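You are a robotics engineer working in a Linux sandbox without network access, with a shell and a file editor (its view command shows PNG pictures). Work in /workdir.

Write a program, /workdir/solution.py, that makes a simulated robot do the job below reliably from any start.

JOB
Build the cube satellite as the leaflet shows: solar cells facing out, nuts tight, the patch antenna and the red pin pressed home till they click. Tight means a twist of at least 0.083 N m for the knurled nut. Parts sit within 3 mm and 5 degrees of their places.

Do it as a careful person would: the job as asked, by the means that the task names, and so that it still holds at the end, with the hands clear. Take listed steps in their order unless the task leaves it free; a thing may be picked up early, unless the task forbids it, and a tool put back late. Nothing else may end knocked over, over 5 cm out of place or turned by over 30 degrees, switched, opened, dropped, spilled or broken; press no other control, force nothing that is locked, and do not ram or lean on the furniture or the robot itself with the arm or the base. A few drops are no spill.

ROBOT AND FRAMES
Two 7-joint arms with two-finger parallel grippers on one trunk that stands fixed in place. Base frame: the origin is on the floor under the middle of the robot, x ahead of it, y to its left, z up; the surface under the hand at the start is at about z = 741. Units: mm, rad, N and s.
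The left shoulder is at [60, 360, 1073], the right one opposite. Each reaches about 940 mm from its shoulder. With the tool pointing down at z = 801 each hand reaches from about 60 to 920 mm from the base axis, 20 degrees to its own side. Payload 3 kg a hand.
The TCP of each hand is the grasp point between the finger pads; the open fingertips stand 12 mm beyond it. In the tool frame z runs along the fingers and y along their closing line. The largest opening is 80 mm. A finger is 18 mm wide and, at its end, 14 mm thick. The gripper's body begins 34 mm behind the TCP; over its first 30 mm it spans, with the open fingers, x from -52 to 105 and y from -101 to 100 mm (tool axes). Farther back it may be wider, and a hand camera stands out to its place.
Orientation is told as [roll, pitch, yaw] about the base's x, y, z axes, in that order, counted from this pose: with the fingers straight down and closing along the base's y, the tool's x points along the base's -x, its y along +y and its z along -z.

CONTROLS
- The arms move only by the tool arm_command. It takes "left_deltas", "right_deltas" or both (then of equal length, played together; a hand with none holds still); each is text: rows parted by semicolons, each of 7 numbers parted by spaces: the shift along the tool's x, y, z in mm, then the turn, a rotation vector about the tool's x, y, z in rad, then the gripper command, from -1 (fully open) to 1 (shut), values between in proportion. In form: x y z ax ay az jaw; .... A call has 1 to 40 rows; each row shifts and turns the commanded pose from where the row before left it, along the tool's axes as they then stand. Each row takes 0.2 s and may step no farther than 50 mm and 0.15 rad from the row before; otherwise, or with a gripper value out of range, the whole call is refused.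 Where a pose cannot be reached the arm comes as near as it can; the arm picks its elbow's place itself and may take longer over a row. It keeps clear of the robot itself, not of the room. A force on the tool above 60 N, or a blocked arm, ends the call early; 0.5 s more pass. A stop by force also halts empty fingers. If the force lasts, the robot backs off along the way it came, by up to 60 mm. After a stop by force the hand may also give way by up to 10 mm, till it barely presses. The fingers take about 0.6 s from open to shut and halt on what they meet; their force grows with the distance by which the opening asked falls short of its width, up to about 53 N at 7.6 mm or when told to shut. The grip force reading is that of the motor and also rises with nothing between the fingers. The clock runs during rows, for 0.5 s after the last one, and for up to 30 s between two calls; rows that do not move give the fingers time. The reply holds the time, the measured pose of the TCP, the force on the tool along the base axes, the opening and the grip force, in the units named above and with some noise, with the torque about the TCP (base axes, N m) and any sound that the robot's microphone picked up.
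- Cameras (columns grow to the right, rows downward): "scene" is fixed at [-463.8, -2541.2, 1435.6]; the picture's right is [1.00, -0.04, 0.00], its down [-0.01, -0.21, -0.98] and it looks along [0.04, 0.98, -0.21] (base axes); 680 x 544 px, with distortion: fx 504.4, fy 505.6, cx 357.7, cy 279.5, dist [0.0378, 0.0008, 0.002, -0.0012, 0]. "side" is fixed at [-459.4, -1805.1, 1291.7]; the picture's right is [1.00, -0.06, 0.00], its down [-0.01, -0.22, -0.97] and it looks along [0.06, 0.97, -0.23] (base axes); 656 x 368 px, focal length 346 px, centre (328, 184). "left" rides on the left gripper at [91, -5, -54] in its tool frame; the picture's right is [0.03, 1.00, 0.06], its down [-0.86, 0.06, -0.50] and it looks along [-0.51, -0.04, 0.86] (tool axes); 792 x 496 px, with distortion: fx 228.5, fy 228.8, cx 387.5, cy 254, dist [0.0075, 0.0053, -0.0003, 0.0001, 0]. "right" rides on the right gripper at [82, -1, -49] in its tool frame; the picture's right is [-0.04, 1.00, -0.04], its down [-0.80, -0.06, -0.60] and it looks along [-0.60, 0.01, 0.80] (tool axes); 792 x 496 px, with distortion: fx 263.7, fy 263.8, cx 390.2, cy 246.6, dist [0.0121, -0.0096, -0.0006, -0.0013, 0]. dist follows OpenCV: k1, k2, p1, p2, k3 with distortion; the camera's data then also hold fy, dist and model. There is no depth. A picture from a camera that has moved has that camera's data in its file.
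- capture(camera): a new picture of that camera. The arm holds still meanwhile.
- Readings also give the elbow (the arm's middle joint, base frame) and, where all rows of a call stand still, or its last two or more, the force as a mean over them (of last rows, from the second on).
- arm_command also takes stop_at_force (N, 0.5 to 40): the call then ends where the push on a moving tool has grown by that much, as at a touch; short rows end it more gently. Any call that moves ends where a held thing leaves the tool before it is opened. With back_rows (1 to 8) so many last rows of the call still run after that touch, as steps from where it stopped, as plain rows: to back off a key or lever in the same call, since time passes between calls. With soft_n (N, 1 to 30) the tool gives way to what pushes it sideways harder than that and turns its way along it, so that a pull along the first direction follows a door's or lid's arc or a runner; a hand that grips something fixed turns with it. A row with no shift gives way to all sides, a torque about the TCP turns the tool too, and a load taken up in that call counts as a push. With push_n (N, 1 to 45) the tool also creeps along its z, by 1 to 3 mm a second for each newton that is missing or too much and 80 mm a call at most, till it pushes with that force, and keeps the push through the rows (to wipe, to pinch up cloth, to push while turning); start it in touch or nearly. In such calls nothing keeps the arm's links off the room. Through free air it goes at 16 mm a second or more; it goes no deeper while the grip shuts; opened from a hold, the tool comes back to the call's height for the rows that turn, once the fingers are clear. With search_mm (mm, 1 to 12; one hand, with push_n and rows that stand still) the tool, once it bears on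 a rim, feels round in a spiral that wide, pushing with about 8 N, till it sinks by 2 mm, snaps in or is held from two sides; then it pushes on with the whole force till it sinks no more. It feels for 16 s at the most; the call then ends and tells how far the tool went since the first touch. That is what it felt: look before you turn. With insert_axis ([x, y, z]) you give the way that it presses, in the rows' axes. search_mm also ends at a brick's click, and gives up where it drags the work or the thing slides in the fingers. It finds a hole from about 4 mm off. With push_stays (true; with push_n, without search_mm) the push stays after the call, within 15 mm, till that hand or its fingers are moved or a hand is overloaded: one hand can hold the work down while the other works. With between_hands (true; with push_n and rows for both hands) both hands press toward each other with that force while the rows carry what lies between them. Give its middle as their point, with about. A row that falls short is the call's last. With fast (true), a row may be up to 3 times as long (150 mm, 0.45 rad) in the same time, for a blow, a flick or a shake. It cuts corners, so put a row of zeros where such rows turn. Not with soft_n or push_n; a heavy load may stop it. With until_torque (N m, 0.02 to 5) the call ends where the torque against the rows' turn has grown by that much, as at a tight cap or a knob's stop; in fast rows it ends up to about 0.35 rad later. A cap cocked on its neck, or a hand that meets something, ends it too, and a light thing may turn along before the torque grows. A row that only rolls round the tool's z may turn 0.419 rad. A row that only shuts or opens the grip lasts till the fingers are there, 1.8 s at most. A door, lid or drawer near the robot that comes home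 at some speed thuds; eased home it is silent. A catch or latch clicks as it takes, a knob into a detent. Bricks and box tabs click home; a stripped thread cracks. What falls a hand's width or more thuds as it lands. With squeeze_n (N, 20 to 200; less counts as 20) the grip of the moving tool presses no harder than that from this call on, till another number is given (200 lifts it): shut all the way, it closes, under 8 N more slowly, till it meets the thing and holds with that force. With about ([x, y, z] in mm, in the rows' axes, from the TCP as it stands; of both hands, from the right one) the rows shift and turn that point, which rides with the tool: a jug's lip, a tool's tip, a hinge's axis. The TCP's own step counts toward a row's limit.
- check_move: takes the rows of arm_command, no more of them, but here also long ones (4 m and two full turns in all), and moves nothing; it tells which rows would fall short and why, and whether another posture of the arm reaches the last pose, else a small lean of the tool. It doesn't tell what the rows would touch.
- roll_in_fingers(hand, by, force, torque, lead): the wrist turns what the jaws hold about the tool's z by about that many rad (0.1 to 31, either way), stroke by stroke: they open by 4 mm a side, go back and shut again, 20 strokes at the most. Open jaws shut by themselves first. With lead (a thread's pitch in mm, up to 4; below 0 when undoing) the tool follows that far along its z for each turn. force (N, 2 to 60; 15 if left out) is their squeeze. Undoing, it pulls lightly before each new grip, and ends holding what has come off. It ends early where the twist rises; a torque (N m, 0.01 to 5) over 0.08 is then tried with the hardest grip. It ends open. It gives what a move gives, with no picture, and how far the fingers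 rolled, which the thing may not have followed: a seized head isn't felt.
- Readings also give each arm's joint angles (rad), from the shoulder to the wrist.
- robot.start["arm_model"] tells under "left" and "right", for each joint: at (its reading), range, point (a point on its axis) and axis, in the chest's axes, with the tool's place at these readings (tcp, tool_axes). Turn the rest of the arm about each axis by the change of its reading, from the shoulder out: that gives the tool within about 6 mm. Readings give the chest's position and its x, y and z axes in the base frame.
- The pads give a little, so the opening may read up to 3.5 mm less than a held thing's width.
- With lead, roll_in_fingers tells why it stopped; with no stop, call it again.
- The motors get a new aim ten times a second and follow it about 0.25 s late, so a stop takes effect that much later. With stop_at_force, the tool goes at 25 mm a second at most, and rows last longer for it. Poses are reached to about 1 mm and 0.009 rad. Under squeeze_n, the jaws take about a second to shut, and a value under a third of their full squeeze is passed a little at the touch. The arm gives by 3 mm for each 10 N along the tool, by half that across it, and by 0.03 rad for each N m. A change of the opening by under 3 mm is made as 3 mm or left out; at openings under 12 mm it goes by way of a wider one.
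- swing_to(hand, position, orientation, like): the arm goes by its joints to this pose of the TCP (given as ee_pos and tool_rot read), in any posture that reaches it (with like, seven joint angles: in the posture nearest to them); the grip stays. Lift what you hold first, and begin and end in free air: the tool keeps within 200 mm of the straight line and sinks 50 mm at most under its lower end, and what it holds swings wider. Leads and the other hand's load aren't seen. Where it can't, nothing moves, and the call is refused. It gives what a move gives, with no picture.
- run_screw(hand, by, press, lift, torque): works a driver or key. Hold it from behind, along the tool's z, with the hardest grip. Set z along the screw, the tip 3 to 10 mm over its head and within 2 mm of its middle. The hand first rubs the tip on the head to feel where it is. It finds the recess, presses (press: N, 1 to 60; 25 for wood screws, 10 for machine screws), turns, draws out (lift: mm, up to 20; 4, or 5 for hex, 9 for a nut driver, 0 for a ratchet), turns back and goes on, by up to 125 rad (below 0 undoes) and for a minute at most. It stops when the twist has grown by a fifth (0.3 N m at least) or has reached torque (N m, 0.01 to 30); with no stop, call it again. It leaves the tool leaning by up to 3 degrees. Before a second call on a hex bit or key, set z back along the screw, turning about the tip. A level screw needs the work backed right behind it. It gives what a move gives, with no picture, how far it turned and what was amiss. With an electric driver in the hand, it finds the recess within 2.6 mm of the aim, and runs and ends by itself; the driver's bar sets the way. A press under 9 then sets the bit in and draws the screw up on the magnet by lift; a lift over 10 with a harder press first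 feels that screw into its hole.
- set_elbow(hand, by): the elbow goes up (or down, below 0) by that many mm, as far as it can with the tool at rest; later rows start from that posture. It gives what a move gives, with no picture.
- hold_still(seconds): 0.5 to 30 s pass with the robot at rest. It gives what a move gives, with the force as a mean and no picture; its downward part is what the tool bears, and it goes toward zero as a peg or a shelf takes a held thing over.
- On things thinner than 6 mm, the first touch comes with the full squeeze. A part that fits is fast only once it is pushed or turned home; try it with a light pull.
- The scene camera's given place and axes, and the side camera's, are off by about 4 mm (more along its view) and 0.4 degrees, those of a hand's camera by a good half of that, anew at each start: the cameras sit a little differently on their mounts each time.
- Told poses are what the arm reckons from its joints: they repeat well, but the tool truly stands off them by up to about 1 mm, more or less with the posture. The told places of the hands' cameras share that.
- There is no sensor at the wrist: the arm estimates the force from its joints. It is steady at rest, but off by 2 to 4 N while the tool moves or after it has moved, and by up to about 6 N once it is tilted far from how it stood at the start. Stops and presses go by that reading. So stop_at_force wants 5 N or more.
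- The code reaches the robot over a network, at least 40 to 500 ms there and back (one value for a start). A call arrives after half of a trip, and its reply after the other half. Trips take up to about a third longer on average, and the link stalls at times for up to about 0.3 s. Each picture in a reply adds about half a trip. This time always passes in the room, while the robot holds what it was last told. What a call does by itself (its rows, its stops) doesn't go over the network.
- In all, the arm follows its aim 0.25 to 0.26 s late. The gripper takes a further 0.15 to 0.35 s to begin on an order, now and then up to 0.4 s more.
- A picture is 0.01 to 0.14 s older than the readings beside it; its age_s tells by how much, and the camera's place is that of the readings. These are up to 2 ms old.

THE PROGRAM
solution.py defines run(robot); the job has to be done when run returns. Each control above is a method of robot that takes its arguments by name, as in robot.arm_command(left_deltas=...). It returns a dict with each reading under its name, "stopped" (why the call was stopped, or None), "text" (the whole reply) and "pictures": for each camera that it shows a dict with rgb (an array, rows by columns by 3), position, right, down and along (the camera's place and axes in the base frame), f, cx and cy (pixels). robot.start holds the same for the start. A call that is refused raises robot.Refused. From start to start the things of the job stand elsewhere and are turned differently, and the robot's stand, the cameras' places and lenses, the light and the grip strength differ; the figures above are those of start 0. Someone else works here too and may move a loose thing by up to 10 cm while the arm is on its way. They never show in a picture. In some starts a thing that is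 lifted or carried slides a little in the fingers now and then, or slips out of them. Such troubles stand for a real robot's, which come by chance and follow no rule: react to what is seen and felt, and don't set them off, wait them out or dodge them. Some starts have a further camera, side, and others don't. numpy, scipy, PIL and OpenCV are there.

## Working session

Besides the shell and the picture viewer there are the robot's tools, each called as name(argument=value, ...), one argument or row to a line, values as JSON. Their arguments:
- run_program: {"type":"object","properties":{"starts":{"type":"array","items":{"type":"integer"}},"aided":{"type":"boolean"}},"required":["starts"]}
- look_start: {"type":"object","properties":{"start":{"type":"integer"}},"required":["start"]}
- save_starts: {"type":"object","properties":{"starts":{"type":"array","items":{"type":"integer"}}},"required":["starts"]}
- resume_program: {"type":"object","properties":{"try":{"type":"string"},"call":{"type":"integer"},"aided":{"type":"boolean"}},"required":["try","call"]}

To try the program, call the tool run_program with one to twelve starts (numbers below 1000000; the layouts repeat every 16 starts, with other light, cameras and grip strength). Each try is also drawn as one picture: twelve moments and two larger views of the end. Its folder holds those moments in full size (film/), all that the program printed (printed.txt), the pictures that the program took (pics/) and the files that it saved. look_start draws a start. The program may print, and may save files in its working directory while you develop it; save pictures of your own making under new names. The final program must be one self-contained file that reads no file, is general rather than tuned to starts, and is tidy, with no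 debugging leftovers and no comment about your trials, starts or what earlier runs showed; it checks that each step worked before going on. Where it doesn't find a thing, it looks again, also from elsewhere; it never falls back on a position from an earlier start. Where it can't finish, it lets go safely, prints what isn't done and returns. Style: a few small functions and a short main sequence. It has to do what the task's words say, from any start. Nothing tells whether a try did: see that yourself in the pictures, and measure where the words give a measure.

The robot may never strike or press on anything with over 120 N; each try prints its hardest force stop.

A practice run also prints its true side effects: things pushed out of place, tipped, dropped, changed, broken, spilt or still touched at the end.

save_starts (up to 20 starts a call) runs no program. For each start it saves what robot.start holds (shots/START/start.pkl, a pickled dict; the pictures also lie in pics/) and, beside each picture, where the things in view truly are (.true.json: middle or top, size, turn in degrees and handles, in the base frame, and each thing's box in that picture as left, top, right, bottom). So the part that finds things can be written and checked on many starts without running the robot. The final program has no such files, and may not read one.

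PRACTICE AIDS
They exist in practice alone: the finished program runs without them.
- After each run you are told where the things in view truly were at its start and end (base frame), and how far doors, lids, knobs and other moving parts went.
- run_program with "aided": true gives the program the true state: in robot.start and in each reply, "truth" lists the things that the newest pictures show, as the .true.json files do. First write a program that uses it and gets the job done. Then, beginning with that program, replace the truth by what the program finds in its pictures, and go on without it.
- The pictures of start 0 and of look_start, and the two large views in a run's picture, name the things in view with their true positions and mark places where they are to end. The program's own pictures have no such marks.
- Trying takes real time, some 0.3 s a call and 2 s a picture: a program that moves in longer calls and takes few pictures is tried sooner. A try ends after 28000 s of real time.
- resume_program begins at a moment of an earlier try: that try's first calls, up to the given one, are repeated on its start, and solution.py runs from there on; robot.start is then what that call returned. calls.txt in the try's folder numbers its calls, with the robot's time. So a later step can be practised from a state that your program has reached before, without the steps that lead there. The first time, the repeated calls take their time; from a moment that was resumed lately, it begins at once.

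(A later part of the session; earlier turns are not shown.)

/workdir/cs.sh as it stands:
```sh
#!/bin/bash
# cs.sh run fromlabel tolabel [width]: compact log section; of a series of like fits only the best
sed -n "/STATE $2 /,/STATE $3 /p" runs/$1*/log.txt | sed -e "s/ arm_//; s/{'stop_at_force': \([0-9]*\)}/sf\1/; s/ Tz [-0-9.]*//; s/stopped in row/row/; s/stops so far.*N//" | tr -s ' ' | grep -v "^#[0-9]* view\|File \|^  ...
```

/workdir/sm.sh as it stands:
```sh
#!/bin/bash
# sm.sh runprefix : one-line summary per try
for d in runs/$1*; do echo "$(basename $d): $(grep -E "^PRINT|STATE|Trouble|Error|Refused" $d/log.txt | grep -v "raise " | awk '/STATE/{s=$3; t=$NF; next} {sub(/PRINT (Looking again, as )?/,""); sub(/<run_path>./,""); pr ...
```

run_program(
  starts=[55,58,60,61,62,63,64,65,66,67,68,70],
  aided=true,
)

```text
start 55: the program ran to its end; ended at 944 s after 402 calls; force stops 1, the hardest at 60 N; side effects: none; picture: runs/038_start55/film.png
truly, at the start (base frame, mm): satellite frame middle [631.0, -86.0, 799.0], turned 95.0 degrees; battery board middle [661.0, 323.0, 756.0], turned -1.0 degrees; spacer bar middle [772.0, -315.0, 756.0], turned -109.0 degrees; spacer bar middle [741.0, -334.0, 756.0], turned 54.0 degrees; computer board middle [814.0, 192.0, 756.0], turned 31.0 degrees; spacer bar middle [749.0, -372.0, 756.0], turned 87.0 degrees; spacer bar middle [734.0, -421.0, 756.0], turned 50.0 degrees; radio board middle [684.0, 164.0, 750.0], turned -176.0 degrees; antenna deck middle [790.0, 310.0, 765.0], turned 59.0 degrees; solar panel middle [816.0, -54.0, 787.0], turned -108.0 degrees; solar panel middle [847.0, -64.0, 787.0], turned -108.0 degrees; solar panel middle [878.0, -74.0, 787.0], turned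 -108.0 degrees; solar panel middle [910.0, -84.0, 787.0], turned -108.0 degrees; knurled nut middle [695.0, -298.0, 751.0], turned -40.0 degrees; knurled nut middle [669.0, -309.0, 751.0], turned -7.0 degrees; knurled nut middle [689.0, -363.0, 751.0], turned 106.0 degrees
truly, at the end (base frame, mm): satellite frame middle [641.0, -21.0, 799.0], turned 80.0 degrees; battery board middle [641.0, -20.0, 773.0], turned 80.0 degrees; spacer bar middle [643.0, 11.0, 802.0], turned -100.0 degrees; computer board middle [641.0, -21.0, 801.0], turned 80.0 degrees; radio board middle [641.0, -21.0, 823.0], turned 80.0 degrees; antenna deck middle [641.0, -21.0, 841.0], turned 80.0 degrees; solar panel middle [649.0, 23.0, 799.0], turned 170.0 degrees; solar panel middle [598.0, -12.0, 799.0], turned -100.0 degrees; solar panel middle [634.0, -64.0, 799.0], turned -10.0 degrees; solar panel middle [685.0, -28.0, 799.0], turned 80.0 degrees; knurled nut middle [671.0, 6.0, 858.0], turned 40.0 degrees; knurled nut middle [608.0, -46.0, 858.0], turned 74.0 degrees; knurled nut middle [663.0, -56.0, 858.0], turned -173.0 degrees; knurled nut middle [615.0, 16.0, 858.0], turned -133.0 degrees; patch antenna middle [641.0, -21.0, 864.0], turned -10.0 degrees; safety pin middle [674.0, -27.0, 855.0], turned -49.0 degrees
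done

start 58: the program ran to its end; ended at 1208 s after 456 calls; force stops 0; side effects: none; picture: runs/038_start58/film.png
truly, at the start (base frame, mm): satellite frame middle [717.0, 72.0, 796.0], turned -101.0 degrees; battery board middle [780.0, 251.0, 751.0], turned -86.0 degrees; spacer bar middle [857.0, -320.0, 751.0], turned -123.0 degrees; spacer bar middle [834.0, -350.0, 751.0], turned -122.0 degrees; computer board middle [692.0, 400.0, 751.0], turned 179.0 degrees; spacer bar middle [811.0, -393.0, 751.0], turned -126.0 degrees; spacer bar middle [772.0, -408.0, 751.0], turned 59.0 degrees; radio board middle [643.0, 295.0, 745.0], turned -98.0 degrees; antenna deck middle [829.0, 391.0, 761.0], turned 132.0 degrees; solar panel middle [723.0, -111.0, 784.0], turned -92.0 degrees; solar panel middle [757.0, -112.0, 784.0], turned -92.0 degrees; solar panel middle [792.0, -113.0, 784.0], turned -92.0 degrees; solar panel middle [827.0, -114.0, 784.0], turned -92.0 degrees; knurled nut middle [777.0, -273.0, 745.0], turned 1.0 degrees; knurled nut middle [766.0, -300.0, 745.0], turned -43.0 degrees; knurled nut middle [740.0, -325.0, 745.0], turned -89.0 degrees
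truly, at the end (base frame, mm): satellite frame middle [651.0, 48.0, 796.0], turned -85.0 degrees; battery board middle [650.0, 48.0, 769.0], turned -85.0 degrees; spacer bar middle [658.0, 16.0, 800.0], turned -85.0 degrees; spacer bar middle [648.0, 81.0, 800.0], turned 95.0 degrees; computer board middle [651.0, 48.0, 799.0], turned -85.0 degrees; spacer bar middle [657.0, 16.0, 770.0], turned 95.0 degrees; spacer bar middle [648.0, 81.0, 770.0], turned -86.0 degrees; radio board middle [651.0, 48.0, 822.0], turned -85.0 degrees; antenna deck middle [651.0, 48.0, 840.0], turned -85.0 degrees; solar panel middle [604.0, 44.0, 796.0], turned -85.0 degrees; solar panel middle [655.0, 1.0, 796.0], turned 5.0 degrees; solar panel middle [697.0, 52.0, 796.0], turned 95.0 degrees; solar panel middle [647.0, 95.0, 796.0], turned -175.0 degrees; knurled nut middle [628.0, 13.0, 859.0], turned -84.0 degrees; knurled nut middle [618.0, 78.0, 859.0], turned -127.0 degrees; knurled nut middle [687.0, 18.0, 859.0], turned -174.0 degrees
done

start 60: the program ran to its end; ended at 825 s after 390 calls; force stops 0; side effects: none; picture: runs/038_start60/film.png
truly, at the start (base frame, mm): satellite frame middle [700.0, 77.0, 800.0], turned 110.0 degrees; battery board middle [750.0, 293.0, 756.0], turned -90.0 degrees; spacer bar middle [813.0, -236.0, 755.0], turned 102.0 degrees; spacer bar middle [858.0, -269.0, 755.0], turned 82.0 degrees; computer board middle [626.0, 449.0, 756.0], turned -60.0 degrees; spacer bar middle [843.0, -319.0, 755.0], turned 126.0 degrees; spacer bar middle [869.0, -365.0, 755.0], turned 118.0 degrees; radio board middle [604.0, 320.0, 749.0], turned 113.0 degrees; antenna deck middle [757.0, 460.0, 765.0], turned 153.0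 degrees; solar panel middle [763.0, -67.0, 788.0], turned -98.0 degrees; solar panel middle [797.0, -72.0, 788.0], turned -98.0 degrees; solar panel middle [832.0, -76.0, 788.0], turned -98.0 degrees; solar panel middle [866.0, -81.0, 788.0], turned -98.0 degrees; knurled nut middle [760.0, -252.0, 749.0], turned 16.0 degrees; knurled nut middle [796.0, -302.0, 749.0], turned 113.0 degrees; knurled nut middle [794.0, -331.0, 749.0], turned 59.0 degrees
truly, at the end (base frame, mm): satellite frame middle [632.0, 103.0, 800.0], turned 93.0 degrees; battery board middle [633.0, 104.0, 773.0], turned 94.0 degrees; computer board middle [632.0, 104.0, 803.0], turned 94.0 degrees; radio board middle [632.0, 104.0, 826.0], turned 94.0 degrees; antenna deck middle [632.0, 103.0, 844.0], turned 94.0 degrees; solar panel middle [630.0, 150.0, 800.0], turned -176.0 degrees; solar panel middle [586.0, 101.0, 800.0], turned -86.0 degrees; solar panel middle [635.0, 57.0, 800.0], turned 3.0 degrees; solar panel middle [679.0, 106.0, 800.0], turned 93.0 degrees; knurled nut middle [605.0, 69.0, 863.0], turned 110.0 degrees; knurled nut middle [656.0, 137.0, 863.0], turned -34.0 degrees; knurled nut middle [597.0, 134.0, 863.0], turned 153.0 degrees; knurled nut middle [664.0, 72.0, 863.0], turned -153.0 degrees; patch antenna middle [632.0, 103.0, 869.0], turned -176.0 degrees; safety pin middle [667.0, 106.0, 860.0], turned -117.0 degrees; pink kit tray middle [686.0, 376.0, 743.0], turned -90.0 degrees
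done

start 61: the program ran to its end; ended at 882 s after 408 calls; force stops 0; side effects: none; picture: runs/038_start61/film.png
truly, at the start (base frame, mm): satellite frame middle [630.0, -12.0, 794.0], turned -15.0 degrees; battery board middle [851.0, 212.0, 750.0], turned 99.0 degrees; spacer bar middle [789.0, -276.0, 749.0], turned 89.0 degrees; spacer bar middle [833.0, -306.0, 749.0], turned 101.0 degrees; computer board middle [708.0, 383.0, 750.0], turned -80.0 degrees; spacer bar middle [835.0, -357.0, 749.0], turned 118.0 degrees; spacer bar middle [834.0, -399.0, 749.0], turned -85.0 degrees; radio board middle [703.0, 221.0, 744.0], turned 138.0 degrees; antenna deck middle [857.0, 358.0, 760.0], turned 153.0 degrees; solar panel middle [798.0, -150.0, 783.0], turned -60.0 degrees; solar panel middle [828.0, -133.0, 783.0], turned -60.0 degrees; solar panel middle [858.0, -115.0, 783.0], turned -60.0 degrees; solar panel middle [886.0, -99.0, 783.0], turned -60.0 degrees; knurled nut middle [728.0, -277.0, 744.0], turned -3.0 degrees; knurled nut middle [727.0, -367.0, 744.0], turned -163.0 degrees; knurled nut middle [752.0, -407.0, 744.0], turned 170.0 degrees
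truly, at the end (base frame, mm): satellite frame middle [659.0, -2.0, 794.0], turned 1.0 degrees; battery board middle [659.0, -3.0, 768.0], turned 1.0 degrees; computer board middle [659.0, -2.0, 797.0], turned 1.0 degrees; spacer bar middle [691.0, 2.0, 769.0], turned -179.0 degrees; radio board middle [660.0, -3.0, 820.0], turned 1.0 degrees; antenna deck middle [660.0, -3.0, 838.0], turned 1.0 degrees; solar panel middle [660.0, -48.0, 794.0], turned 1.0 degrees; solar panel middle [614.0, -2.0, 794.0], turned -89.0 degrees; knurled nut middle [691.0, 31.0, 856.0], turned -3.0 degrees; knurled nut middle [627.0, 27.0, 856.0], turned -162.0 degrees; knurled nut middle [628.0, -32.0, 856.0], turned 173.0 degrees; knurled nut middle [692.0, -27.0, 856.0], turned 179.0 degrees; patch antenna middle [660.0, -3.0, 861.0], turned 91.0 degrees; safety pin middle [660.0, -37.0, 853.0], turned -169.0 degrees
done

start 62: the program ran to its end; ended at 906 s after 418 calls; force stops 0; side effects: none; picture: runs/038_start62/film.png
truly, at the start (base frame, mm): satellite frame middle [885.0, -21.0, 809.0], turned 66.0 degrees; battery board middle [794.0, 177.0, 765.0], turned 82.0 degrees; spacer bar middle [779.0, -411.0, 764.0], turned 28.0 degrees; spacer bar middle [754.0, -445.0, 764.0], turned 39.0 degrees; computer board middle [667.0, 316.0, 765.0], turned -46.0 degrees; spacer bar middle [720.0, -463.0, 764.0], turned 15.0 degrees; spacer bar middle [680.0, -505.0, 764.0], turned 31.0 degrees; radio board middle [675.0, 188.0, 759.0], turned -54.0 degrees; antenna deck middle [812.0, 287.0, 775.0], turned -20.0 degrees; solar panel middle [773.0, -223.0, 797.0], turned -73.0 degrees; solar panel middle [806.0, -213.0, 797.0], turned -73.0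 degrees; solar panel middle [838.0, -203.0, 797.0], turned -73.0 degrees; solar panel middle [870.0, -194.0, 797.0], turned -73.0 degrees; knurled nut middle [727.0, -387.0, 759.0], turned -116.0 degrees; knurled nut middle [703.0, -411.0, 759.0], turned -82.0 degrees; knurled nut middle [676.0, -404.0, 759.0], turned -70.0 degrees
truly, at the end (base frame, mm): satellite frame middle [668.0, -30.0, 809.0], turned 81.0 degrees; battery board middle [668.0, -30.0, 783.0], turned 81.0 degrees; computer board middle [668.0, -30.0, 812.0], turned 81.0 degrees; radio board middle [668.0, -30.0, 834.0], turned 81.0 degrees; antenna deck middle [668.0, -30.0, 852.0], turned 81.0 degrees; solar panel middle [713.0, -37.0, 809.0], turned 81.0 degrees; solar panel middle [676.0, 15.0, 809.0], turned 171.0 degrees; solar panel middle [624.0, -23.0, 809.0], turned -99.0 degrees; solar panel middle [661.0, -75.0, 809.0], turned -9.0 degrees; knurled nut middle [698.0, -3.0, 870.0], turned 55.0 degrees; knurled nut middle [692.0, -66.0, 870.0], turned -2.0 degrees; knurled nut middle [641.0, 7.0, 870.0], turned 10.0 degrees; knurled nut middle [634.0, -57.0, 870.0], turned 75.0 degrees; patch antenna middle [668.0, -30.0, 876.0], turned -9.0 degrees; safety pin middle [702.0, -35.0, 867.0], turned -128.0 degrees; black kit tray middle [706.0, -422.0, 753.0], turned -137.0 degrees
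done

start 63: the program ran to its end; ended at 940 s after 414 calls; force stops 0; side effects: none; picture: runs/038_start63/film.png
truly, at the start (base frame, mm): satellite frame middle [626.0, -137.0, 807.0], turned 1.0 degrees; battery board middle [845.0, -327.0, 763.0], turned 172.0 degrees; spacer bar middle [771.0, 307.0, 762.0], turned -80.0 degrees; spacer bar middle [821.0, 287.0, 762.0], turned 128.0 degrees; computer board middle [817.0, -501.0, 763.0], turned -97.0 degrees; spacer bar middle [854.0, 253.0, 762.0], turned 155.0 degrees; spacer bar middle [886.0, 213.0, 762.0], turned -5.0 degrees; radio board middle [708.0, -467.0, 757.0], turned -16.0 degrees; antenna deck middle [674.0, -326.0, 773.0], turned -41.0 degrees; solar panel middle [784.0, -123.0, 795.0], turned -97.0 degrees; solar panel middle [818.0, -127.0, 795.0], turned -97.0 degrees; solar panel middle [851.0, -131.0, 795.0], turned -97.0 degrees; solar panel middle [885.0, -135.0, 795.0], turned -97.0 degrees; knurled nut middle [727.0, 243.0, 757.0], turned -154.0 degrees; knurled nut middle [764.0, 208.0, 757.0], turned -17.0 degrees; knurled nut middle [786.0, 183.0, 757.0], turned 165.0 degrees
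truly, at the end (base frame, mm): satellite frame middle [670.0, 19.0, 807.0], turned 17.0 degrees; battery board middle [670.0, 18.0, 780.0], turned 17.0 degrees; spacer bar middle [639.0, 10.0, 782.0], turned -163.0 degrees; spacer bar middle [699.0, 32.0, 782.0], turned -164.0 degrees; computer board middle [669.0, 18.0, 810.0], turned 17.0 degrees; radio board middle [669.0, 18.0, 832.0], turned 17.0 degrees; antenna deck middle [670.0, 19.0, 850.0], turned 17.0 degrees; solar panel middle [683.0, -25.0, 807.0], turned 17.0 degrees; solar panel middle [656.0, 62.0, 807.0], turned -163.0 degrees; solar panel middle [625.0, 5.0, 807.0], turned -73.0 degrees; solar panel middle [714.0, 32.0, 807.0], turned 107.0 degrees; knurled nut middle [630.0, 37.0, 868.0], turned -137.0 degrees; knurled nut middle [691.0, 60.0, 868.0], turned -1.0 degrees; knurled nut middle [647.0, -19.0, 868.0], turned -178.0 degrees; knurled nut middle [708.0, 4.0, 868.0], turned -90.0 degrees; patch antenna middle [670.0, 19.0, 874.0], turned -163.0 degrees
done

start 64: the program ran to its end; ended at 996 s after 401 calls; force stops 0; side effects: none; picture: runs/038_start64/film.png
truly, at the start (base frame, mm): satellite frame middle [645.0, -115.0, 804.0], turned 92.0 degrees; battery board middle [829.0, 164.0, 759.0], turned -17.0 degrees; spacer bar middle [718.0, -255.0, 759.0], turned -68.0 degrees; spacer bar middle [726.0, -282.0, 759.0], turned -68.0 degrees; computer board middle [681.0, 295.0, 759.0], turned 168.0 degrees; spacer bar middle [732.0, -332.0, 759.0], turned 94.0 degrees; spacer bar middle [703.0, -382.0, 759.0], turned 117.0 degrees; radio board middle [675.0, 128.0, 753.0], turned 116.0 degrees; antenna deck middle [812.0, 284.0, 769.0], turned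 80.0 degrees; solar panel middle [818.0, -104.0, 792.0], turned -99.0 degrees; solar panel middle [852.0, -110.0, 792.0], turned -99.0 degrees; solar panel middle [886.0, -115.0, 792.0], turned -99.0 degrees; solar panel middle [919.0, -121.0, 792.0], turned -99.0 degrees; knurled nut middle [654.0, -253.0, 754.0], turned -36.0 degrees; knurled nut middle [642.0, -310.0, 754.0], turned 131.0 degrees; knurled nut middle [663.0, -342.0, 754.0], turned -165.0 degrees
truly, at the end (base frame, mm): satellite frame middle [626.0, -32.0, 804.0], turned 75.0 degrees; battery board middle [625.0, -32.0, 777.0], turned 75.0 degrees; spacer bar middle [629.0, 0.0, 778.0], turned -105.0 degrees; spacer bar middle [617.0, -63.0, 808.0], turned -104.0 degrees; computer board middle [626.0, -32.0, 806.0], turned 75.0 degrees; spacer bar middle [630.0, 0.0, 808.0], turned 76.0 degrees; spacer bar middle [618.0, -63.0, 778.0], turned 75.0 degrees; radio board middle [625.0, -32.0, 829.0], turned 75.0 degrees; antenna deck middle [626.0, -32.0, 847.0], turned 75.0 degrees; solar panel middle [637.0, 13.0, 804.0], turned 165.0 degrees; solar panel middle [581.0, -20.0, 804.0], turned -105.0 degrees; solar panel middle [614.0, -76.0, 804.0], turned -15.0 degrees; solar panel middle [670.0, -43.0, 804.0], turned 75.0 degrees; knurled nut middle [602.0, 8.0, 866.0], turned 40.0 degrees; knurled nut middle [589.0, -56.0, 866.0], turned -154.0 degrees; knurled nut middle [646.0, -71.0, 866.0], turned -90.0 degrees
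done

start 65: the program ran to its end; ended at 823 s after 381 calls; force stops 0; side effects: none; picture: runs/038_start65/film.png
truly, at the start (base frame, mm): satellite frame middle [641.0, 29.0, 812.0], turned -172.0 degrees; battery board middle [814.0, 366.0, 768.0], turned 49.0 degrees; spacer bar middle [734.0, -137.0, 767.0], turned -72.0 degrees; spacer bar middle [743.0, -183.0, 767.0], turned -98.0 degrees; computer board middle [777.0, 506.0, 768.0], turned -169.0 degrees; spacer bar middle [782.0, -231.0, 767.0], turned 111.0 degrees; spacer bar middle [769.0, -269.0, 767.0], turned 128.0 degrees; radio board middle [700.0, 311.0, 761.0], turned -114.0 degrees; antenna deck middle [670.0, 446.0, 777.0], turned -69.0 degrees; solar panel middle [798.0, 31.0, 800.0], turned -86.0 degrees; solar panel middle [832.0, 33.0, 800.0], turned -86.0 degrees; solar panel middle [866.0, 35.0, 800.0], turned -86.0 degrees; solar panel middle [901.0, 38.0, 800.0], turned -86.0 degrees; knurled nut middle [680.0, -147.0, 761.0], turned -99.0 degrees; knurled nut middle [670.0, -204.0, 761.0], turned -104.0 degrees; knurled nut middle [704.0, -237.0, 761.0], turned 151.0 degrees
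truly, at the end (base frame, mm): satellite frame middle [640.0, -31.0, 812.0], turned -172.0 degrees; battery board middle [640.0, -31.0, 785.0], turned -173.0 degrees; spacer bar middle [672.0, -27.0, 786.0], turned 8.0 degrees; spacer bar middle [608.0, -39.0, 786.0], turned 7.0 degrees; computer board middle [640.0, -31.0, 815.0], turned -172.0 degrees; spacer bar middle [609.0, -39.0, 816.0], turned -172.0 degrees; spacer bar middle [672.0, -27.0, 816.0], turned -173.0 degrees; radio board middle [640.0, -31.0, 837.0], turned -172.0 degrees; antenna deck middle [640.0, -30.0, 856.0], turned -172.0 degrees; solar panel middle [634.0, 15.0, 812.0], turned -173.0 degrees; solar panel middle [594.0, -37.0, 812.0], turned -82.0 degrees; solar panel middle [646.0, -77.0, 812.0], turned 8.0 degrees; solar panel middle [685.0, -25.0, 812.0], turned 98.0 degrees; knurled nut middle [612.0, -68.0, 873.0], turned 89.0 degrees; knurled nut middle [676.0, -56.0, 873.0], turned 83.0 degrees; knurled nut middle [668.0, 3.0, 873.0], turned -21.0 degrees
done

start 66: the program ran to its end; ended at 961 s after 394 calls; force stops 1, the hardest at 60 N; side effects: none; picture: runs/038_start66/film.png
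truly, at the start (base frame, mm): satellite frame middle [837.0, 9.0, 797.0], turned -30.0 degrees; battery board middle [873.0, 294.0, 754.0], turned -13.0 degrees; spacer bar middle [809.0, -275.0, 753.0], turned 68.0 degrees; spacer bar middle [810.0, -304.0, 753.0], turned -116.0 degrees; computer board middle [857.0, 419.0, 754.0], turned -151.0 degrees; spacer bar middle [815.0, -338.0, 753.0], turned -109.0 degrees; spacer bar middle [800.0, -401.0, 753.0], turned -147.0 degrees; radio board middle [770.0, 246.0, 747.0], turned 104.0 degrees; antenna deck middle [741.0, 400.0, 763.0], turned 93.0 degrees; solar panel middle [707.0, -152.0, 785.0], turned -100.0 degrees; solar panel middle [740.0, -158.0, 785.0], turned -100.0 degrees; solar panel middle [773.0, -164.0, 785.0], turned -100.0 degrees; solar panel middle [806.0, -169.0, 785.0], turned -100.0 degrees; knurled nut middle [749.0, -239.0, 748.0], turned 167.0 degrees; knurled nut middle [711.0, -315.0, 748.0], turned -73.0 degrees; knurled nut middle [736.0, -338.0, 748.0], turned 24.0 degrees
truly, at the end (base frame, mm): satellite frame middle [679.0, 20.0, 797.0], turned 0.0 degrees; battery board middle [679.0, 21.0, 771.0], turned 0.0 degrees; computer board middle [680.0, 21.0, 799.0], turned 0.0 degrees; radio board middle [680.0, 21.0, 822.0], turned 0.0 degrees; antenna deck middle [679.0, 20.0, 840.0], turned 0.0 degrees; solar panel middle [680.0, -25.0, 797.0], turned 0.0 degrees; solar panel middle [680.0, 65.0, 797.0], turned -180.0 degrees; solar panel middle [634.0, 20.0, 797.0], turned -90.0 degrees; solar panel middle [724.0, 20.0, 797.0], turned 90.0 degrees; knurled nut middle [711.0, -5.0, 857.0], turned 167.0 degrees; knurled nut middle [647.0, 49.0, 857.0], turned -72.0 degrees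; knurled nut middle [647.0, -9.0, 857.0], turned 24.0 degrees; knurled nut middle [711.0, 53.0, 857.0], turned -11.0 degrees; patch antenna middle [679.0, 20.0, 863.0], turned -90.0 degrees; safety pin middle [679.0, -14.0, 854.0], turned -174.0 degrees
done

start 67: the program ran to its end; ended at 784 s after 350 calls; force stops 0; side effects: none; picture: runs/038_start67/film.png
truly, at the start (base frame, mm): satellite frame middle [782.0, 80.0, 809.0], turned -107.0 degrees; battery board middle [788.0, -414.0, 765.0], turned -172.0 degrees; spacer bar middle [792.0, 275.0, 765.0], turned 147.0 degrees; spacer bar middle [755.0, 303.0, 765.0], turned -180.0 degrees; computer board middle [789.0, -287.0, 765.0], turned 130.0 degrees; spacer bar middle [713.0, 297.0, 765.0], turned -21.0 degrees; spacer bar middle [659.0, 287.0, 765.0], turned -180.0 degrees; radio board middle [646.0, -400.0, 759.0], turned -42.0 degrees; antenna deck middle [668.0, -274.0, 775.0], turned -93.0 degrees; solar panel middle [732.0, -66.0, 797.0], turned -101.0 degrees; solar panel middle [765.0, -72.0, 797.0], turned -101.0 degrees; solar panel middle [798.0, -79.0, 797.0], turned -101.0 degrees; solar panel middle [831.0, -85.0, 797.0], turned -101.0 degrees; knurled nut middle [800.0, 349.0, 760.0], turned 58.0 degrees; knurled nut middle [754.0, 365.0, 760.0], turned -104.0 degrees; knurled nut middle [700.0, 354.0, 760.0], turned -12.0 degrees
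truly, at the end (base frame, mm): satellite frame middle [650.0, 90.0, 809.0], turned -91.0 degrees; battery board middle [650.0, 90.0, 782.0], turned -91.0 degrees; spacer bar middle [654.0, 59.0, 812.0], turned -91.0 degrees; spacer bar middle [651.0, 123.0, 812.0], turned 89.0 degrees; computer board middle [650.0, 90.0, 811.0], turned -91.0 degrees; spacer bar middle [653.0, 58.0, 784.0], turned 89.0 degrees; spacer bar middle [651.0, 122.0, 784.0], turned 89.0 degrees; radio board middle [650.0, 91.0, 834.0], turned -91.0 degrees; antenna deck middle [650.0, 91.0, 851.0], turned -91.0 degrees; solar panel middle [605.0, 92.0, 809.0], turned -91.0 degrees; solar panel middle [649.0, 45.0, 809.0], turned -1.0 degrees; solar panel middle [651.0, 135.0, 809.0], turned 179.0 degrees; solar panel middle [695.0, 90.0, 809.0], turned 89.0 degrees; knurled nut middle [625.0, 59.0, 869.0], turned -42.0 degrees; knurled nut middle [622.0, 123.0, 869.0], turned 165.0 degrees; knurled nut middle [682.0, 58.0, 869.0], turned -103.0 degrees
done

start 68: the program ran to its end; ended at 1216 s after 459 calls; force stops 0; side effects: none; picture: runs/038_start68/film.png
truly, at the start (base frame, mm): satellite frame middle [668.0, 68.0, 792.0], turned 22.0 degrees; battery board middle [735.0, 299.0, 750.0], turned 101.0 degrees; spacer bar middle [765.0, -185.0, 749.0], turned 128.0 degrees; spacer bar middle [769.0, -242.0, 749.0], turned -1.0 degrees; computer board middle [724.0, 412.0, 750.0], turned -169.0 degrees; spacer bar middle [831.0, -268.0, 749.0], turned 130.0 degrees; spacer bar middle [861.0, -296.0, 749.0], turned 105.0 degrees; radio board middle [598.0, 287.0, 743.0], turned 76.0 degrees; antenna deck middle [600.0, 404.0, 759.0], turned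 51.0 degrees; solar panel middle [752.0, -47.0, 781.0], turned -73.0 degrees; solar panel middle [784.0, -38.0, 781.0], turned -73.0 degrees; solar panel middle [815.0, -28.0, 781.0], turned -73.0 degrees; solar panel middle [846.0, -19.0, 781.0], turned -73.0 degrees; knurled nut middle [722.0, -246.0, 744.0], turned 103.0 degrees; knurled nut middle [740.0, -301.0, 744.0], turned -123.0 degrees; knurled nut middle [767.0, -337.0, 744.0], turned 2.0 degrees
truly, at the end (base frame, mm): satellite frame middle [623.0, 98.0, 792.0], turned 8.0 degrees; battery board middle [623.0, 98.0, 766.0], turned 8.0 degrees; computer board middle [623.0, 97.0, 795.0], turned 8.0 degrees; spacer bar middle [593.0, 93.0, 796.0], turned -172.0 degrees; antenna deck middle [623.0, 97.0, 834.0], turned 8.0 degrees; solar panel middle [629.0, 54.0, 792.0], turned 8.0 degrees; solar panel middle [579.0, 91.0, 792.0], turned -82.0 degrees; solar panel middle [667.0, 104.0, 792.0], turned 98.0 degrees; knurled nut middle [588.0, 121.0, 852.0], turned 110.0 degrees; knurled nut middle [673.0, 33.0, 742.0], turned 142.0 degrees; knurled nut middle [649.0, 133.0, 852.0], turned 11.0 degrees; knurled nut middle [596.0, 66.0, 852.0], turned -12.0 degrees; patch antenna middle [720.0, -345.0, 742.0], turned -60.0 degrees; safety pin middle [650.0, -79.0, 739.0], turned -174.0 degrees; pink kit tray middle [671.0, 350.0, 738.0], turned -88.0 degrees
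STOPPED the troubles do not end

start 70: the program ran to its end; ended at 867 s after 395 calls; force stops 0; side effects: none; picture: runs/038_start70/film.png
truly, at the start (base frame, mm): satellite frame middle [688.0, 39.0, 809.0], turned -88.0 degrees; battery board middle [886.0, 323.0, 767.0], turned -74.0 degrees; spacer bar middle [830.0, -350.0, 767.0], turned 102.0 degrees; spacer bar middle [809.0, -387.0, 767.0], turned 66.0 degrees; computer board middle [889.0, 186.0, 767.0], turned -55.0 degrees; spacer bar middle [782.0, -433.0, 767.0], turned -88.0 degrees; spacer bar middle [805.0, -471.0, 767.0], turned -55.0 degrees; radio board middle [747.0, 202.0, 761.0], turned -33.0 degrees; antenna deck middle [764.0, 367.0, 776.0], turned -2.0 degrees; solar panel middle [715.0, -170.0, 798.0], turned -94.0 degrees; solar panel middle [747.0, -172.0, 798.0], turned -94.0 degrees; solar panel middle [780.0, -175.0, 798.0], turned -94.0 degrees; solar panel middle [812.0, -177.0, 798.0], turned -94.0 degrees; knurled nut middle [761.0, -332.0, 762.0], turned -23.0 degrees; knurled nut middle [750.0, -363.0, 762.0], turned 69.0 degrees; knurled nut middle [737.0, -391.0, 762.0], turned 107.0 degrees
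truly, at the end (base frame, mm): satellite frame middle [679.0, 10.0, 809.0], turned -103.0 degrees; battery board middle [680.0, 10.0, 784.0], turned -103.0 degrees; spacer bar middle [676.0, -21.0, 813.0], turned -103.0 degrees; spacer bar middle [676.0, -20.0, 785.0], turned -103.0 degrees; computer board middle [679.0, 10.0, 811.0], turned -103.0 degrees; spacer bar middle [686.0, 40.0, 785.0], turned 77.0 degrees; spacer bar middle [686.0, 40.0, 813.0], turned 77.0 degrees; radio board middle [680.0, 10.0, 833.0], turned -103.0 degrees; antenna deck middle [680.0, 10.0, 850.0], turned -103.0 degrees; solar panel middle [637.0, 20.0, 809.0], turned -103.0 degrees; solar panel middle [670.0, -32.0, 809.0], turned -13.0 degrees; solar panel middle [690.0, 53.0, 809.0], turned 167.0 degrees; solar panel middle [722.0, 1.0, 809.0], turned 77.0 degrees; knurled nut middle [649.0, -14.0, 867.0], turned -37.0 degrees; knurled nut middle [659.0, 47.0, 867.0], turned 29.0 degrees; knurled nut middle [703.0, -27.0, 867.0], turned 4.0 degrees
done
```

```bash
cd /workdir && ./sm.sh 038; for r in 55 66; do echo == $r; grep -B7 -A4 -m1 "above 60\|met something" runs/038_start$r/log.txt | grep -v " view " | tr -s ' ' | cut -c1-220; done; echo == 68; ./cs.sh 038_start68 step14 step15 170 | head -70
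```

```text
038_start55: [step17] done; real 1370
038_start58: [] Trouble: a red pin is not to be seen; [] Trouble: a red pin is not to be seen; [step11] Trouble: the arm did not get to its goal; [step17] done; real 1744
038_start60: [step17] done; real 1199
038_start61: [step15] Trouble: the red pin is not where it was expected; [step17] done; real 1314
038_start62: [step17] done; real 1390
038_start63: [arranged] Trouble: the battery board is not where it was expected; [arranged] Trouble: the battery board is not where it was expected; [step17] done; real 1574
038_start64: [step17] done; real 1604
038_start65: [step17] done; real 1355
038_start66: [step16] Trouble: the patch antenna is not where it was expected; [step17] done; real 1297
038_start67: [step15] Trouble: the red pin is not where it was expected; [step17] done; real 1160
038_start68: [step5] Trouble: a thing slipped from the fingers; [step12] Trouble: a thing slipped from the fingers; [step13] Trouble: the knurled nut is not where it was expected; [step14] Trouble: there is no way to bring the rack to a better place; [step14] Trouble: there is no way to bring the rack to a better place; [step14] Trouble: there is no way to bring the rack to a better place; [step14] Trouble: there is no way to bri
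038_start70: [step14] Trouble: the knurled nut is not where it was expected; [step17] done; real 1260
== 55
== 66
== 68
=== STATE step14 call 377 t 859.4 879.3 real 1174
#378 r [ 596.7 64.9 1000.8] F [1. 0.4 0. ] w 79.6 0.1 q0.5,-0.1 
#379 r [ 421.1 -479.9 1080.8] F [ 0.1 0.4 -0.3] w 79.6 0.0 q-0.6,-0.5 
#380 l [682.5 31.8 837.5] F [1.7 1.5 1.8] w 79.9 0.0 q0.8,0.3 
#382 l [668.8 42.3 875.7] F [-1.5 1.6 1.6] w 79.9 0.1 q0.6,0.1 
 fit 415 study knurled nut [88] sup 0.58 at [671.68 30.74 732.14] 0.0 moved [ 0.55 0.42 -0. ] [0. 0. 0.]
PRINT Trouble: there is no way to bring the rack to a better place
#384 l [713.6 409.4 996.7] F [1.3 1.7 0.2] w 79.9 0.0 q0.6,0.1 
#386 l [ 709.6 130.3 1016.2] F [0.7 1.9 1.4] w 79.9 0.0 q0.8,0.2 
#388 l [ 420.6 480.3 1079.9] F [0.7 1.3 1.1] w 79.9 0.1 q-0.5,-0.1 
#389 r [ 704.3 -297.6 985.6] F [-0.3 0.1 0. ] w 79.6 0.2 q0.6,-0.4 
#391 r [ 689.2 -21.7 1005.4] F [ 0.3 -0.1 -0.1] w 79.6 0.0 q0.9,-0.2 
#393 r [ 419.7 -480.5 1081. ] F [0.1 0.6 0.3] w 79.6 0.1 q-0.6,-0.6 
#394 l [684.7 32.3 838.4] F [0.1 0.6 2.1] w 79.9 0.1 q0.8,0.2 
#396 l [670.3 43.1 875.9] F [-1.1 0.4 1.3] w 79.9 0.0 q0.7,-0.0 
 fit 419 study knurled nut [94] sup 0.50 at [671.52 30.9 732.05] 0.0 moved [-0.56 -0.1 -0. ] [ 0. -0. 0.]
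PRINT Trouble: there is no way to bring the rack to a better place
#398 l [713.7 309.8 997. ] F [-1. 1.1 2. ] w 79.9 0.0 q0.6,0.0 
#400 l [ 695.7 36.7 1016.1] F [1.4 0.7 2. ] w 79.9 0.1 q0.9,0.1 
#402 l [ 420.5 480.6 1081.4] F [0.5 1.1 0.7] w 79.9 0.0 q-0.5,-0.2 
#403 r [ 705.2 -399.4 986.9] F [-0.9 0. 0.8] w 79.6 0.1 q0.7,-0.6 
#405 r [ 698.8 -117. 1003.5] F [-1.3 0.2 -0.1] w 79.6 0.1 q0.8,-0.5 
#407 r [ 419.9 -479.4 1081. ] F [0.2 0.4 0.2] w 79.6 0.0 q-0.7,-0.7 
#408 l [682.6 34.7 837.7] F [-0.1 0.6 2. ] w 79.9 0.0 q0.8,0.1 
#410 l [669.8 45.2 876.6] F [ 0.8 2.4 -0.8] w 79.9 0.0 q0.6,-0.1 
 fit 423 study knurled nut [100] sup 0.54 at [671.14 31.05 732.13] 0.0 moved [-0.67 -3.17 -0.01] [ 0. -0. 0.]
PRINT Trouble: there is no way to bring the rack to a better place
#412 l [715.1 508.7 996.8] F [0.1 1.1 2.6] w 79.9 0.0 q0.7,-0.2 
#414 l [ 709.1 230. 1016.2] F [1. 0.8 2.2] w 79.9 0.1 q0.6,-0.1 
#416 l [ 420.3 480.4 1079.9] F [1.1 0.4 1.4] w 79.9 0.1 q-0.6,-0.3 
#417 r [ 705.2 -199.8 986.6] F [-0.7 -0.4 -0.2] w 79.6 0.1 q0.7,-0.6 
#419 r [ 651. 48.4 1003.8] F [-0.1 -0.4 -0.1] w 79.6 0.1 q0.9,-0.4 
#421 r [ 420. -479.8 1081.5] F [-0.6 0.3 -0.3] w 79.6 0.1 q-0.8,-0.8 
#422 l [683.3 38.2 838. ] F [-0.2 0.3 2.5] w 79.9 0.0 q0.8,0.0 
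#424 l [670. 48.1 876.8] F [-0.6 0.8 3.5] w 79.9 0.0 q0.7,-0.3 
 fit 427 study knurled nut [106] sup 0.61 at [671.71 30.95 732.09] 0.0 moved [-0.36 -5.17 -0.01] [ 0. -0. 0.]
PRINT Trouble: there is no way to bring the rack to a better place
#426 l [714.5 209.4 997.2] F [1.1 2.4 3.5] w 79.9 0.0 q0.7,-0.1 
#428 l [ 655.3 -33.8 1016.5] F [0.5 0.6 0.3] w 79.9 0.1 q0.9,-0.0 
#430 l [ 419.5 479.4 1080.7] F [-0.5 0.2 2.9] w 79.9 0.0 q-0.6,-0.5 
#431 r [ 704.1 -498.5 985.6] F [ 0. -0.7 -0.1] w 79.6 0.1 q0.8,-0.8 
#433 r [ 419.4 -480.1 1080.4] F [ 0.1 0. -0.1] w 79.6 0.0 q-0.8,-0.8 
#434 r [ 698.8 -217.3 1005.3] F [-0.1 0.7 0.5] w 79.6 0.1 q0.7,-0.7 
#436 r [ 420.1 -480.6 1080.8] F [ 0.3 0. -1.1] w 79.6 0.0 q-0.8,-0.8 
#437 l [683.3 31.6 838.3] F [0.8 1.8 1.9] w 79.9 0.1 q0.8,-0.1 
#439 l [669.8 41.8 876.5] F [0. 1. 2.2] w 79.9 0.1 q0.7,-0.4 
 fit 431 study knurled nut [112] sup 0.56 at [671.32 30.93 732.06] 0.0 moved [-0.36 0.9 -0. ] [-0. -0. 0.]
PRINT Trouble: there is no way to bring the rack to a better place
#441 l [715.3 378.1 996.4] F [0.5 0.6 1.2] w 79.9 0.1 q0.7,-0.4 
#443 l [ 709.6 101.9 1015.5] F [-0.6 0.9 2.9] w 79.9 0.0 q0.8,-0.3 
#445 l [ 420. 479.3 1079.7] F [-0.5 0.7 2.5] w 79.9 0.0 q-0.6,-0.6 
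#446 r [ 704.9 -328.2 985.3] F [0.2 0.4 1.3] w 79.6 0.1 q0.8,-0.8 
#448 r [ 420.5 -479.9 1079.6] F [1.2 0.1 0.1] w 79.6 0.0 q-0.8,-0.8 
#449 r swin {'position': [420.0, -480.0, 1080.0], 'orientation': [0.0, -2.220446049250313e-16, 0.0], 'like': [0.386, 0.094, 0.084, 1.923, -0.01, 1.126, 0.475]} [ 421. -48
#450 r [ 697.9 -46.9 1005.8] F [-0.6 0.3 0. ] w 79.6 0.1 q0.9,0.1 
#452 r [ 418.9 -479.7 1080.5] F [0.6 0.9 0.5] w 79.6 0.0 q-0.6,-0.3 
#453 l [685.1 34. 836.2] F [0.7 1.4 3.1] w 79.9 0.1 q0.8,-0.2 
#455 l [670.7 44.1 875.6] F [0.1 0.1 2. ] w 79.9 0.2 q0.7,-0.5 
 fit 435 study knurled nut [118] sup 0.53 at [671.42 30.67 732.07] 0.0 moved [-1.68 -1.75 -0.01] [-0. -0. 0.]
PRINT Trouble: there is no way to bring the rack to a better place
PRINT STOPPED the troubles do not end
#457 l [ 670.9 43.9 1001. ] F [0.2 1.1 2.3] w 79.9 0.0 q0.6,-0.6 
#458 l [ 421.7 480.7 1078.5] F [-1.2 0.9 3. ] w 79.9 0.0 q-0.8,-0.8 
#459 l swin {'position': [420.0, 480.0, 1080.0], 'orientation': [0.0, -2.220446049250313e-16, 0.0], 'like': [0.101, 0.024, 0.051, 2.22, -0.002, 0.897, 0.154]} [ 420. 479.
PRINT Not done: knurled nut
PRINT Not done: red pin
PRINT Not done: patch antenna
```

```bash
cd /workdir && export OMP_NUM_THREADS=1; for r in 55 66; do echo == $r; grep -B6 -A3 -m1 "hardest\|60 N\|stops so far" runs/038_start$r/log.txt | grep -v " view " | tr -s ' ' | cut -c1-330; done; echo == 68;  grep -B14 "PRINT Trouble: a thing slipped" runs/038_start68/log.txt | grep -v " view \|best_slid\|true " | tr -s ' ' | cut -c1-170 | tail -22; echo == 58; grep -B7 -m1 "PRINT Trouble: the arm did not" runs/038_start58/log.txt | tr -s ' ' | cut -c1-260;  echo == 63; grep -B4 "PRINT Trouble: the batt" runs/038_start63/log.txt | tr -s ' ' | cut -c1-160; grep -m6 "follow battery" runs/038_start63/log.txt |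 tail -2
```

```text
== 55
#375 r arm_ {'stop_at_force': 8} [675.6 -26.1 893.5] F [-0.8 0.5 1.9] Tz 0.19 w 0.0 37.1 q-0.9,2.3 stopped in row 2 (right hand): FORCE
#376 r arm_ {'stop_at_force': 15} [675.5 -26. 893.4] F [-1.1 0.8 3.1] Tz 0.03 w 0.0 37.5 q-0.9,2.3 stopped in row 1 (right hand): FORCE
#377 r arm_ [674.8 -26.5 895.9] F [-0.8 1.6 1.4] Tz 0.07 w 0.0 36.9 q-0.9,2.3 
#378 r arm_ {'stop_at_force': 28} [675.4 -26.6 893.2] F [0. 1.2 4.4] Tz 0.05 w 0.0 36.9 q-0.9,2.3 stopped in row 1 (right hand): FORCE
#379 r arm_ [674.5 -26.7 895.2] F [-0.3 0.8 0.9] Tz -0.13 w 0.0 37.0 q-0.9,2.3 
#380 r arm_ [675.1 -26.1 896.1] F [-1.6 0.8 0.8] Tz 0.0 w 0.0 36.8 q-0.9,2.3 
#381 r arm_ {'stop_at_force': 40} [675.8 -26. 888.2] F [-2.1 1.2 4.2] Tz 0.13 w 10.1 0.2 q-0.9,2.3 heard: snap | stops so far: 1, the hardest at 60 N | stopped in row 2 (right hand): the force on the tool passed its limit at 60 N (the readings are from after the stop); the commanded pose is now the measured one
#382 r arm_ [677. -26.3 890.3] F [-2.2 1.6 0.9] Tz -0.08 w 0.0 0.1 q-0.9,2.3 stops so far: 1, the hardest at 60 N
#383 r arm_ [674.2 -26.6 891.4] F [-1. 0.7 0.5] Tz 0.04 w 0.0 0.0 q-0.9,2.3 stops so far: 1, the hardest at 60 N
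#384 r arm_ [674.8 -26.1 947.6] F [-0.6 1.5 1. ] Tz -0.02 w 0.0 0.1 q-0.8,2.2 stops so far: 1, the hardest at 60 N
== 66
#345 l arm_ [679.9 -14.8 948.4] F [ 1.2 0.4 -0.9] Tz 0.02 w 0.0 34.3 q0.7,0.1 
#346 l arm_ {'stop_at_force': 8} [680.3 -14.9 892.2] F [-1.3 0.1 1.7] Tz 0.21 w 0.0 34.1 q0.7,0.1 stopped in row 2 (left hand): FORCE
#347 l arm_ {'stop_at_force': 15} [680.2 -15. 892.3] F [-0.6 0.3 0.7] Tz 0.16 w 0.0 33.8 q0.7,0.1 stopped in row 1 (left hand): FORCE
#348 l arm_ [680. -15. 894.4] F [-0.2 -0.5 -0.4] Tz 0.1 w 0.0 34.5 q0.7,0.1 
#349 l arm_ {'stop_at_force': 28} [679.3 -15.4 891.6] F [-1.1 0. 1.3] Tz 0.03 w 0.0 34.0 q0.7,0.1 stopped in row 1 (left hand): FORCE
#350 l arm_ [680.1 -15.1 894.8] F [ 0.3 0.6 -0.1] Tz -0.03 w 0.0 34.2 q0.7,0.1 
#351 l arm_ {'stop_at_force': 40} [680.1 -15.1 887.9] F [-0.5 -0.5 1.7] Tz 0.15 w 10.0 0.1 q0.7,0.1 heard: snap | stops so far: 1, the hardest at 60 N | stopped in row 2 (left hand): the force on the tool passed its limit at 60 N (the readings are from after the stop); the commanded pose is now the measured one
#352 l arm_ [679.9 -15.6 889.9] F [-0.3 -0.3 -1.2] Tz 0.04 w 0.0 0.0 q0.7,0.1 stops so far: 1, the hardest at 60 N
#353 l arm_ [679.6 -14.8 891.1] F [-0.4 -0.8 -0.8] Tz 0.03 w 0.0 0.1 q0.7,0.1 stops so far: 1, the hardest at 60 N
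#354 l arm_ [679.3 -15.3 947.9] F [-0.2 0.1 -0.8] Tz 0.02 w 0.0 0.0 q0.7,0.1 stops so far: 1, the hardest at 60 N
== 68
=== STATE step5 call 150 t 277.5 309.9 real 547
#151 r arm_ [ 651.8 106.5 1000.3] F [ 0. 0.6 -0.8] Tz 0.17 w 79.9 0.0 q0.8,0.6 
#152 r arm_ [ 419.4 -479.7 1080.5] F [ 0. 0.4 -0.8] Tz 0.17 w 79.9 0.1 q-0.5,0.2 
#153 l arm_ [595.7 286.2 796.1] F [-0.5 1.1 2.7] Tz -0.14 w 65.2 0.1 q-0.6,2.4 
 fit 170 follow radio board [41] sup 0.86 at [597.55 287.12 736.13] 75.6 moved [ 0.3 -0.3 -0.06] [ 0. 0. -0.04]
 fit 171 follow radio board [41] sup 0.86 at [597.55 287.12 736.13] 75.6 moved [ 0.3 -0.3 -0.06] [ 0. 0. -0.04]
#155 l arm_ [598. 287.7 778.4] F [0.5 0.7 2.1] Tz -0.05 w 42.8 0.2 q-0.7,2.4 
#156 l arm_ {'stop_at_force': 10} [597.9 287.6 753.4] F [-0.3 0. 3. ] Tz -0.16 w 42.8 0.1 q-0.7,2.5 
#157 l arm_ {'squeeze_n': 200} [597.9 287.5 753.4] F [-0.4 0.2 2.9] Tz -0.16 w 34.9 34.5 q-0.7,2.5 
#158 l arm_ [597. 287. 908.8] F [0.1 0. 1.1] Tz -0.15 w 24.8 0.0 q-0.4,2.1 stopped in row 5 (left hand): the held thing left the tool; the commanded pose is now the measu
PRINT Trouble: a thing slipped from the fingers
--
#300 r arm_ [588.4 119.8 914.5] F [ 0.7 -0.4 0. ] Tz -0.2 w 79.9 0.2 q0.7,0.0 
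=== STATE step12 call 300 t 640.8 661.9 real 941
#301 r arm_ [ 742.4 -300.6 801.2] F [-0.6 -0.6 -0.5] Tz -0.04 w 45.0 0.1 q0.8,0.1 
 fit 364 follow knurled nut [67] sup 0.86 at [ 740.03 -299.93 735.97] -0.0 moved [-0.81 1.78 -0. ] [0. 0. 0.]
 fit 365 follow knurled nut [67] sup 0.86 at [ 740.01 -299.92 735.97] -0.0 moved [-0.82 1.78 -0. ] [0. 0. 0.]
#303 r arm_ [ 740.3 -300. 782.8] F [ 0.1 -1.4 -0.5] Tz 0.04 w 23.0 0.1 q0.8,0.1 
#304 r arm_ {'stop_at_force': 10} [ 740.1 -299.8 758. ] F [ 0.1 0.4 -0.2] Tz 0.02 w 23.0 0.1 q0.9,0.1 
#305 r arm_ {'squeeze_n': 200} [ 740.1 -299.8 757.8] F [ 0. 0.4 -0.3] Tz 0.05 w 13.7 34.7 q0.9,0.1 
#306 r arm_ [662.2 62.2 913.2] F [ 0.4 0.3 -0.7] Tz 0.05 w 0.0 27.5 q0.8,0.2 heard: thud | stopped in row 14 (right hand): the held thing left the tool; the commanded pos
PRINT Trouble: a thing slipped from the fingers
== 58
#284 r arm_ {'stop_at_force': 10} [ 718.2 -376.7 759.7] F [-0.2 0.4 1.3] Tz 0.08 w 23.5 0.1 q-1.1,-2.3 
#285 r arm_ {'squeeze_n': 200} [ 718.2 -376.7 759.8] F [-0.2 0.5 1.4] Tz 0.09 w 14.2 57.4 q-1.1,-2.3 
#286 r arm_ [684. 5.1 916.3] F [0.6 0.7 1. ] Tz 0.0 w 14.2 58.2 q-1.4,-1.6 right hand out of reach, approached as far as the arm can: row 15 (row 15: joint 1 at its end (1 is at the shoulder); short by 36.0 mm and 0.122 rad)
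#287 r arm_ [684. 5.1 916.3] F [0.6 0.8 1.1] Tz 0.0 w 14.2 58.2 q-1.4,-1.6 right hand out of reach, approached as far as the arm can: row 1 (row 1: joint 1 at its end (1 is at the shoulder); short by 39.0 mm and 0.122 rad)
#288 r arm_ [685.2 4.8 916.1] F [0.2 0.7 1.6] Tz -0.01 w 14.2 58.1 q-1.4,-1.6 right hand out of reach, approached as far as the arm can: row 1 (row 1: joint 1 at its end (1 is at the shoulder); short by 40.0 mm and 0.122 rad)
#289 r arm_ [685.3 4.7 915.7] F [0.2 0.6 1.2] Tz 0.01 w 14.2 58.0 q-1.4,-1.6 right hand out of reach, approached as far as the arm can: row 1 (row 1: joint 1 at its end (1 is at the shoulder); short by 40.0 mm and 0.122 rad)
#290 r arm_ [685.3 4.7 915.7] F [0.3 1. 1.2] Tz 0.04 w 14.2 58.0 q-1.4,-1.6 right hand out of reach, approached as far as the arm can: row 1 (row 1: joint 1 at its end (1 is at the shoulder); short by 40.0 mm and 0.105 rad)
PRINT Trouble: the arm did not get to its goal
== 63
#81 r arm_ [ 845.4 -328.9 808.4] F [ 0.4 1.7 -0.3] Tz -0.01 w 69.0 0.2 q1.2,-0.6 
#82 view 24 right
 fit 47 follow battery board [24] sup 0.38 at [ 844.91 -328.47 748.26] 171.4 moved [ 0.48 -0.08 0.02] [ 0. 0. -0.23]
 fit 48 follow battery board [24] sup 0.27 at [ 844.36 -327.66 748.36] 171.5 moved [ 1.14 -0.81 0.12] [ 0. -0. -0.16]
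PRINT Trouble: the battery board is not where it was expected
--
#94 r arm_ [ 846. -328.4 809.7] F [0.6 1.5 0. ] Tz 0.22 w 69.0 0.2 q1.3,-0.8 
#95 view 29 right
 fit 49 follow battery board [29] sup 0.38 at [ 845.02 -328.31 748.18] 171.4 moved [ 0.34 0.02 -0.01] [ 0. 0. -0.09]
 fit 50 follow battery board [29] sup 0.36 at [ 844.8 -327.4 748.3] 171.2 moved [ 0.69 -0.84 0.11] [ 0. 0. -0.21]
PRINT Trouble: the battery board is not where it was expected
   fit 51 follow battery board [34] sup 0.37 at [ 845.   -327.52  748.35] 171.5 moved [ 0.54 -0.11 -0.03] [ 0.    0.   -0.03]
   fit 52 follow battery board [34] sup 0.51 at [ 844.46 -327.46  748.67] 171.5 moved [ 1.08 -0.09  0.29] [ 0.   -0.   -0.06]
```

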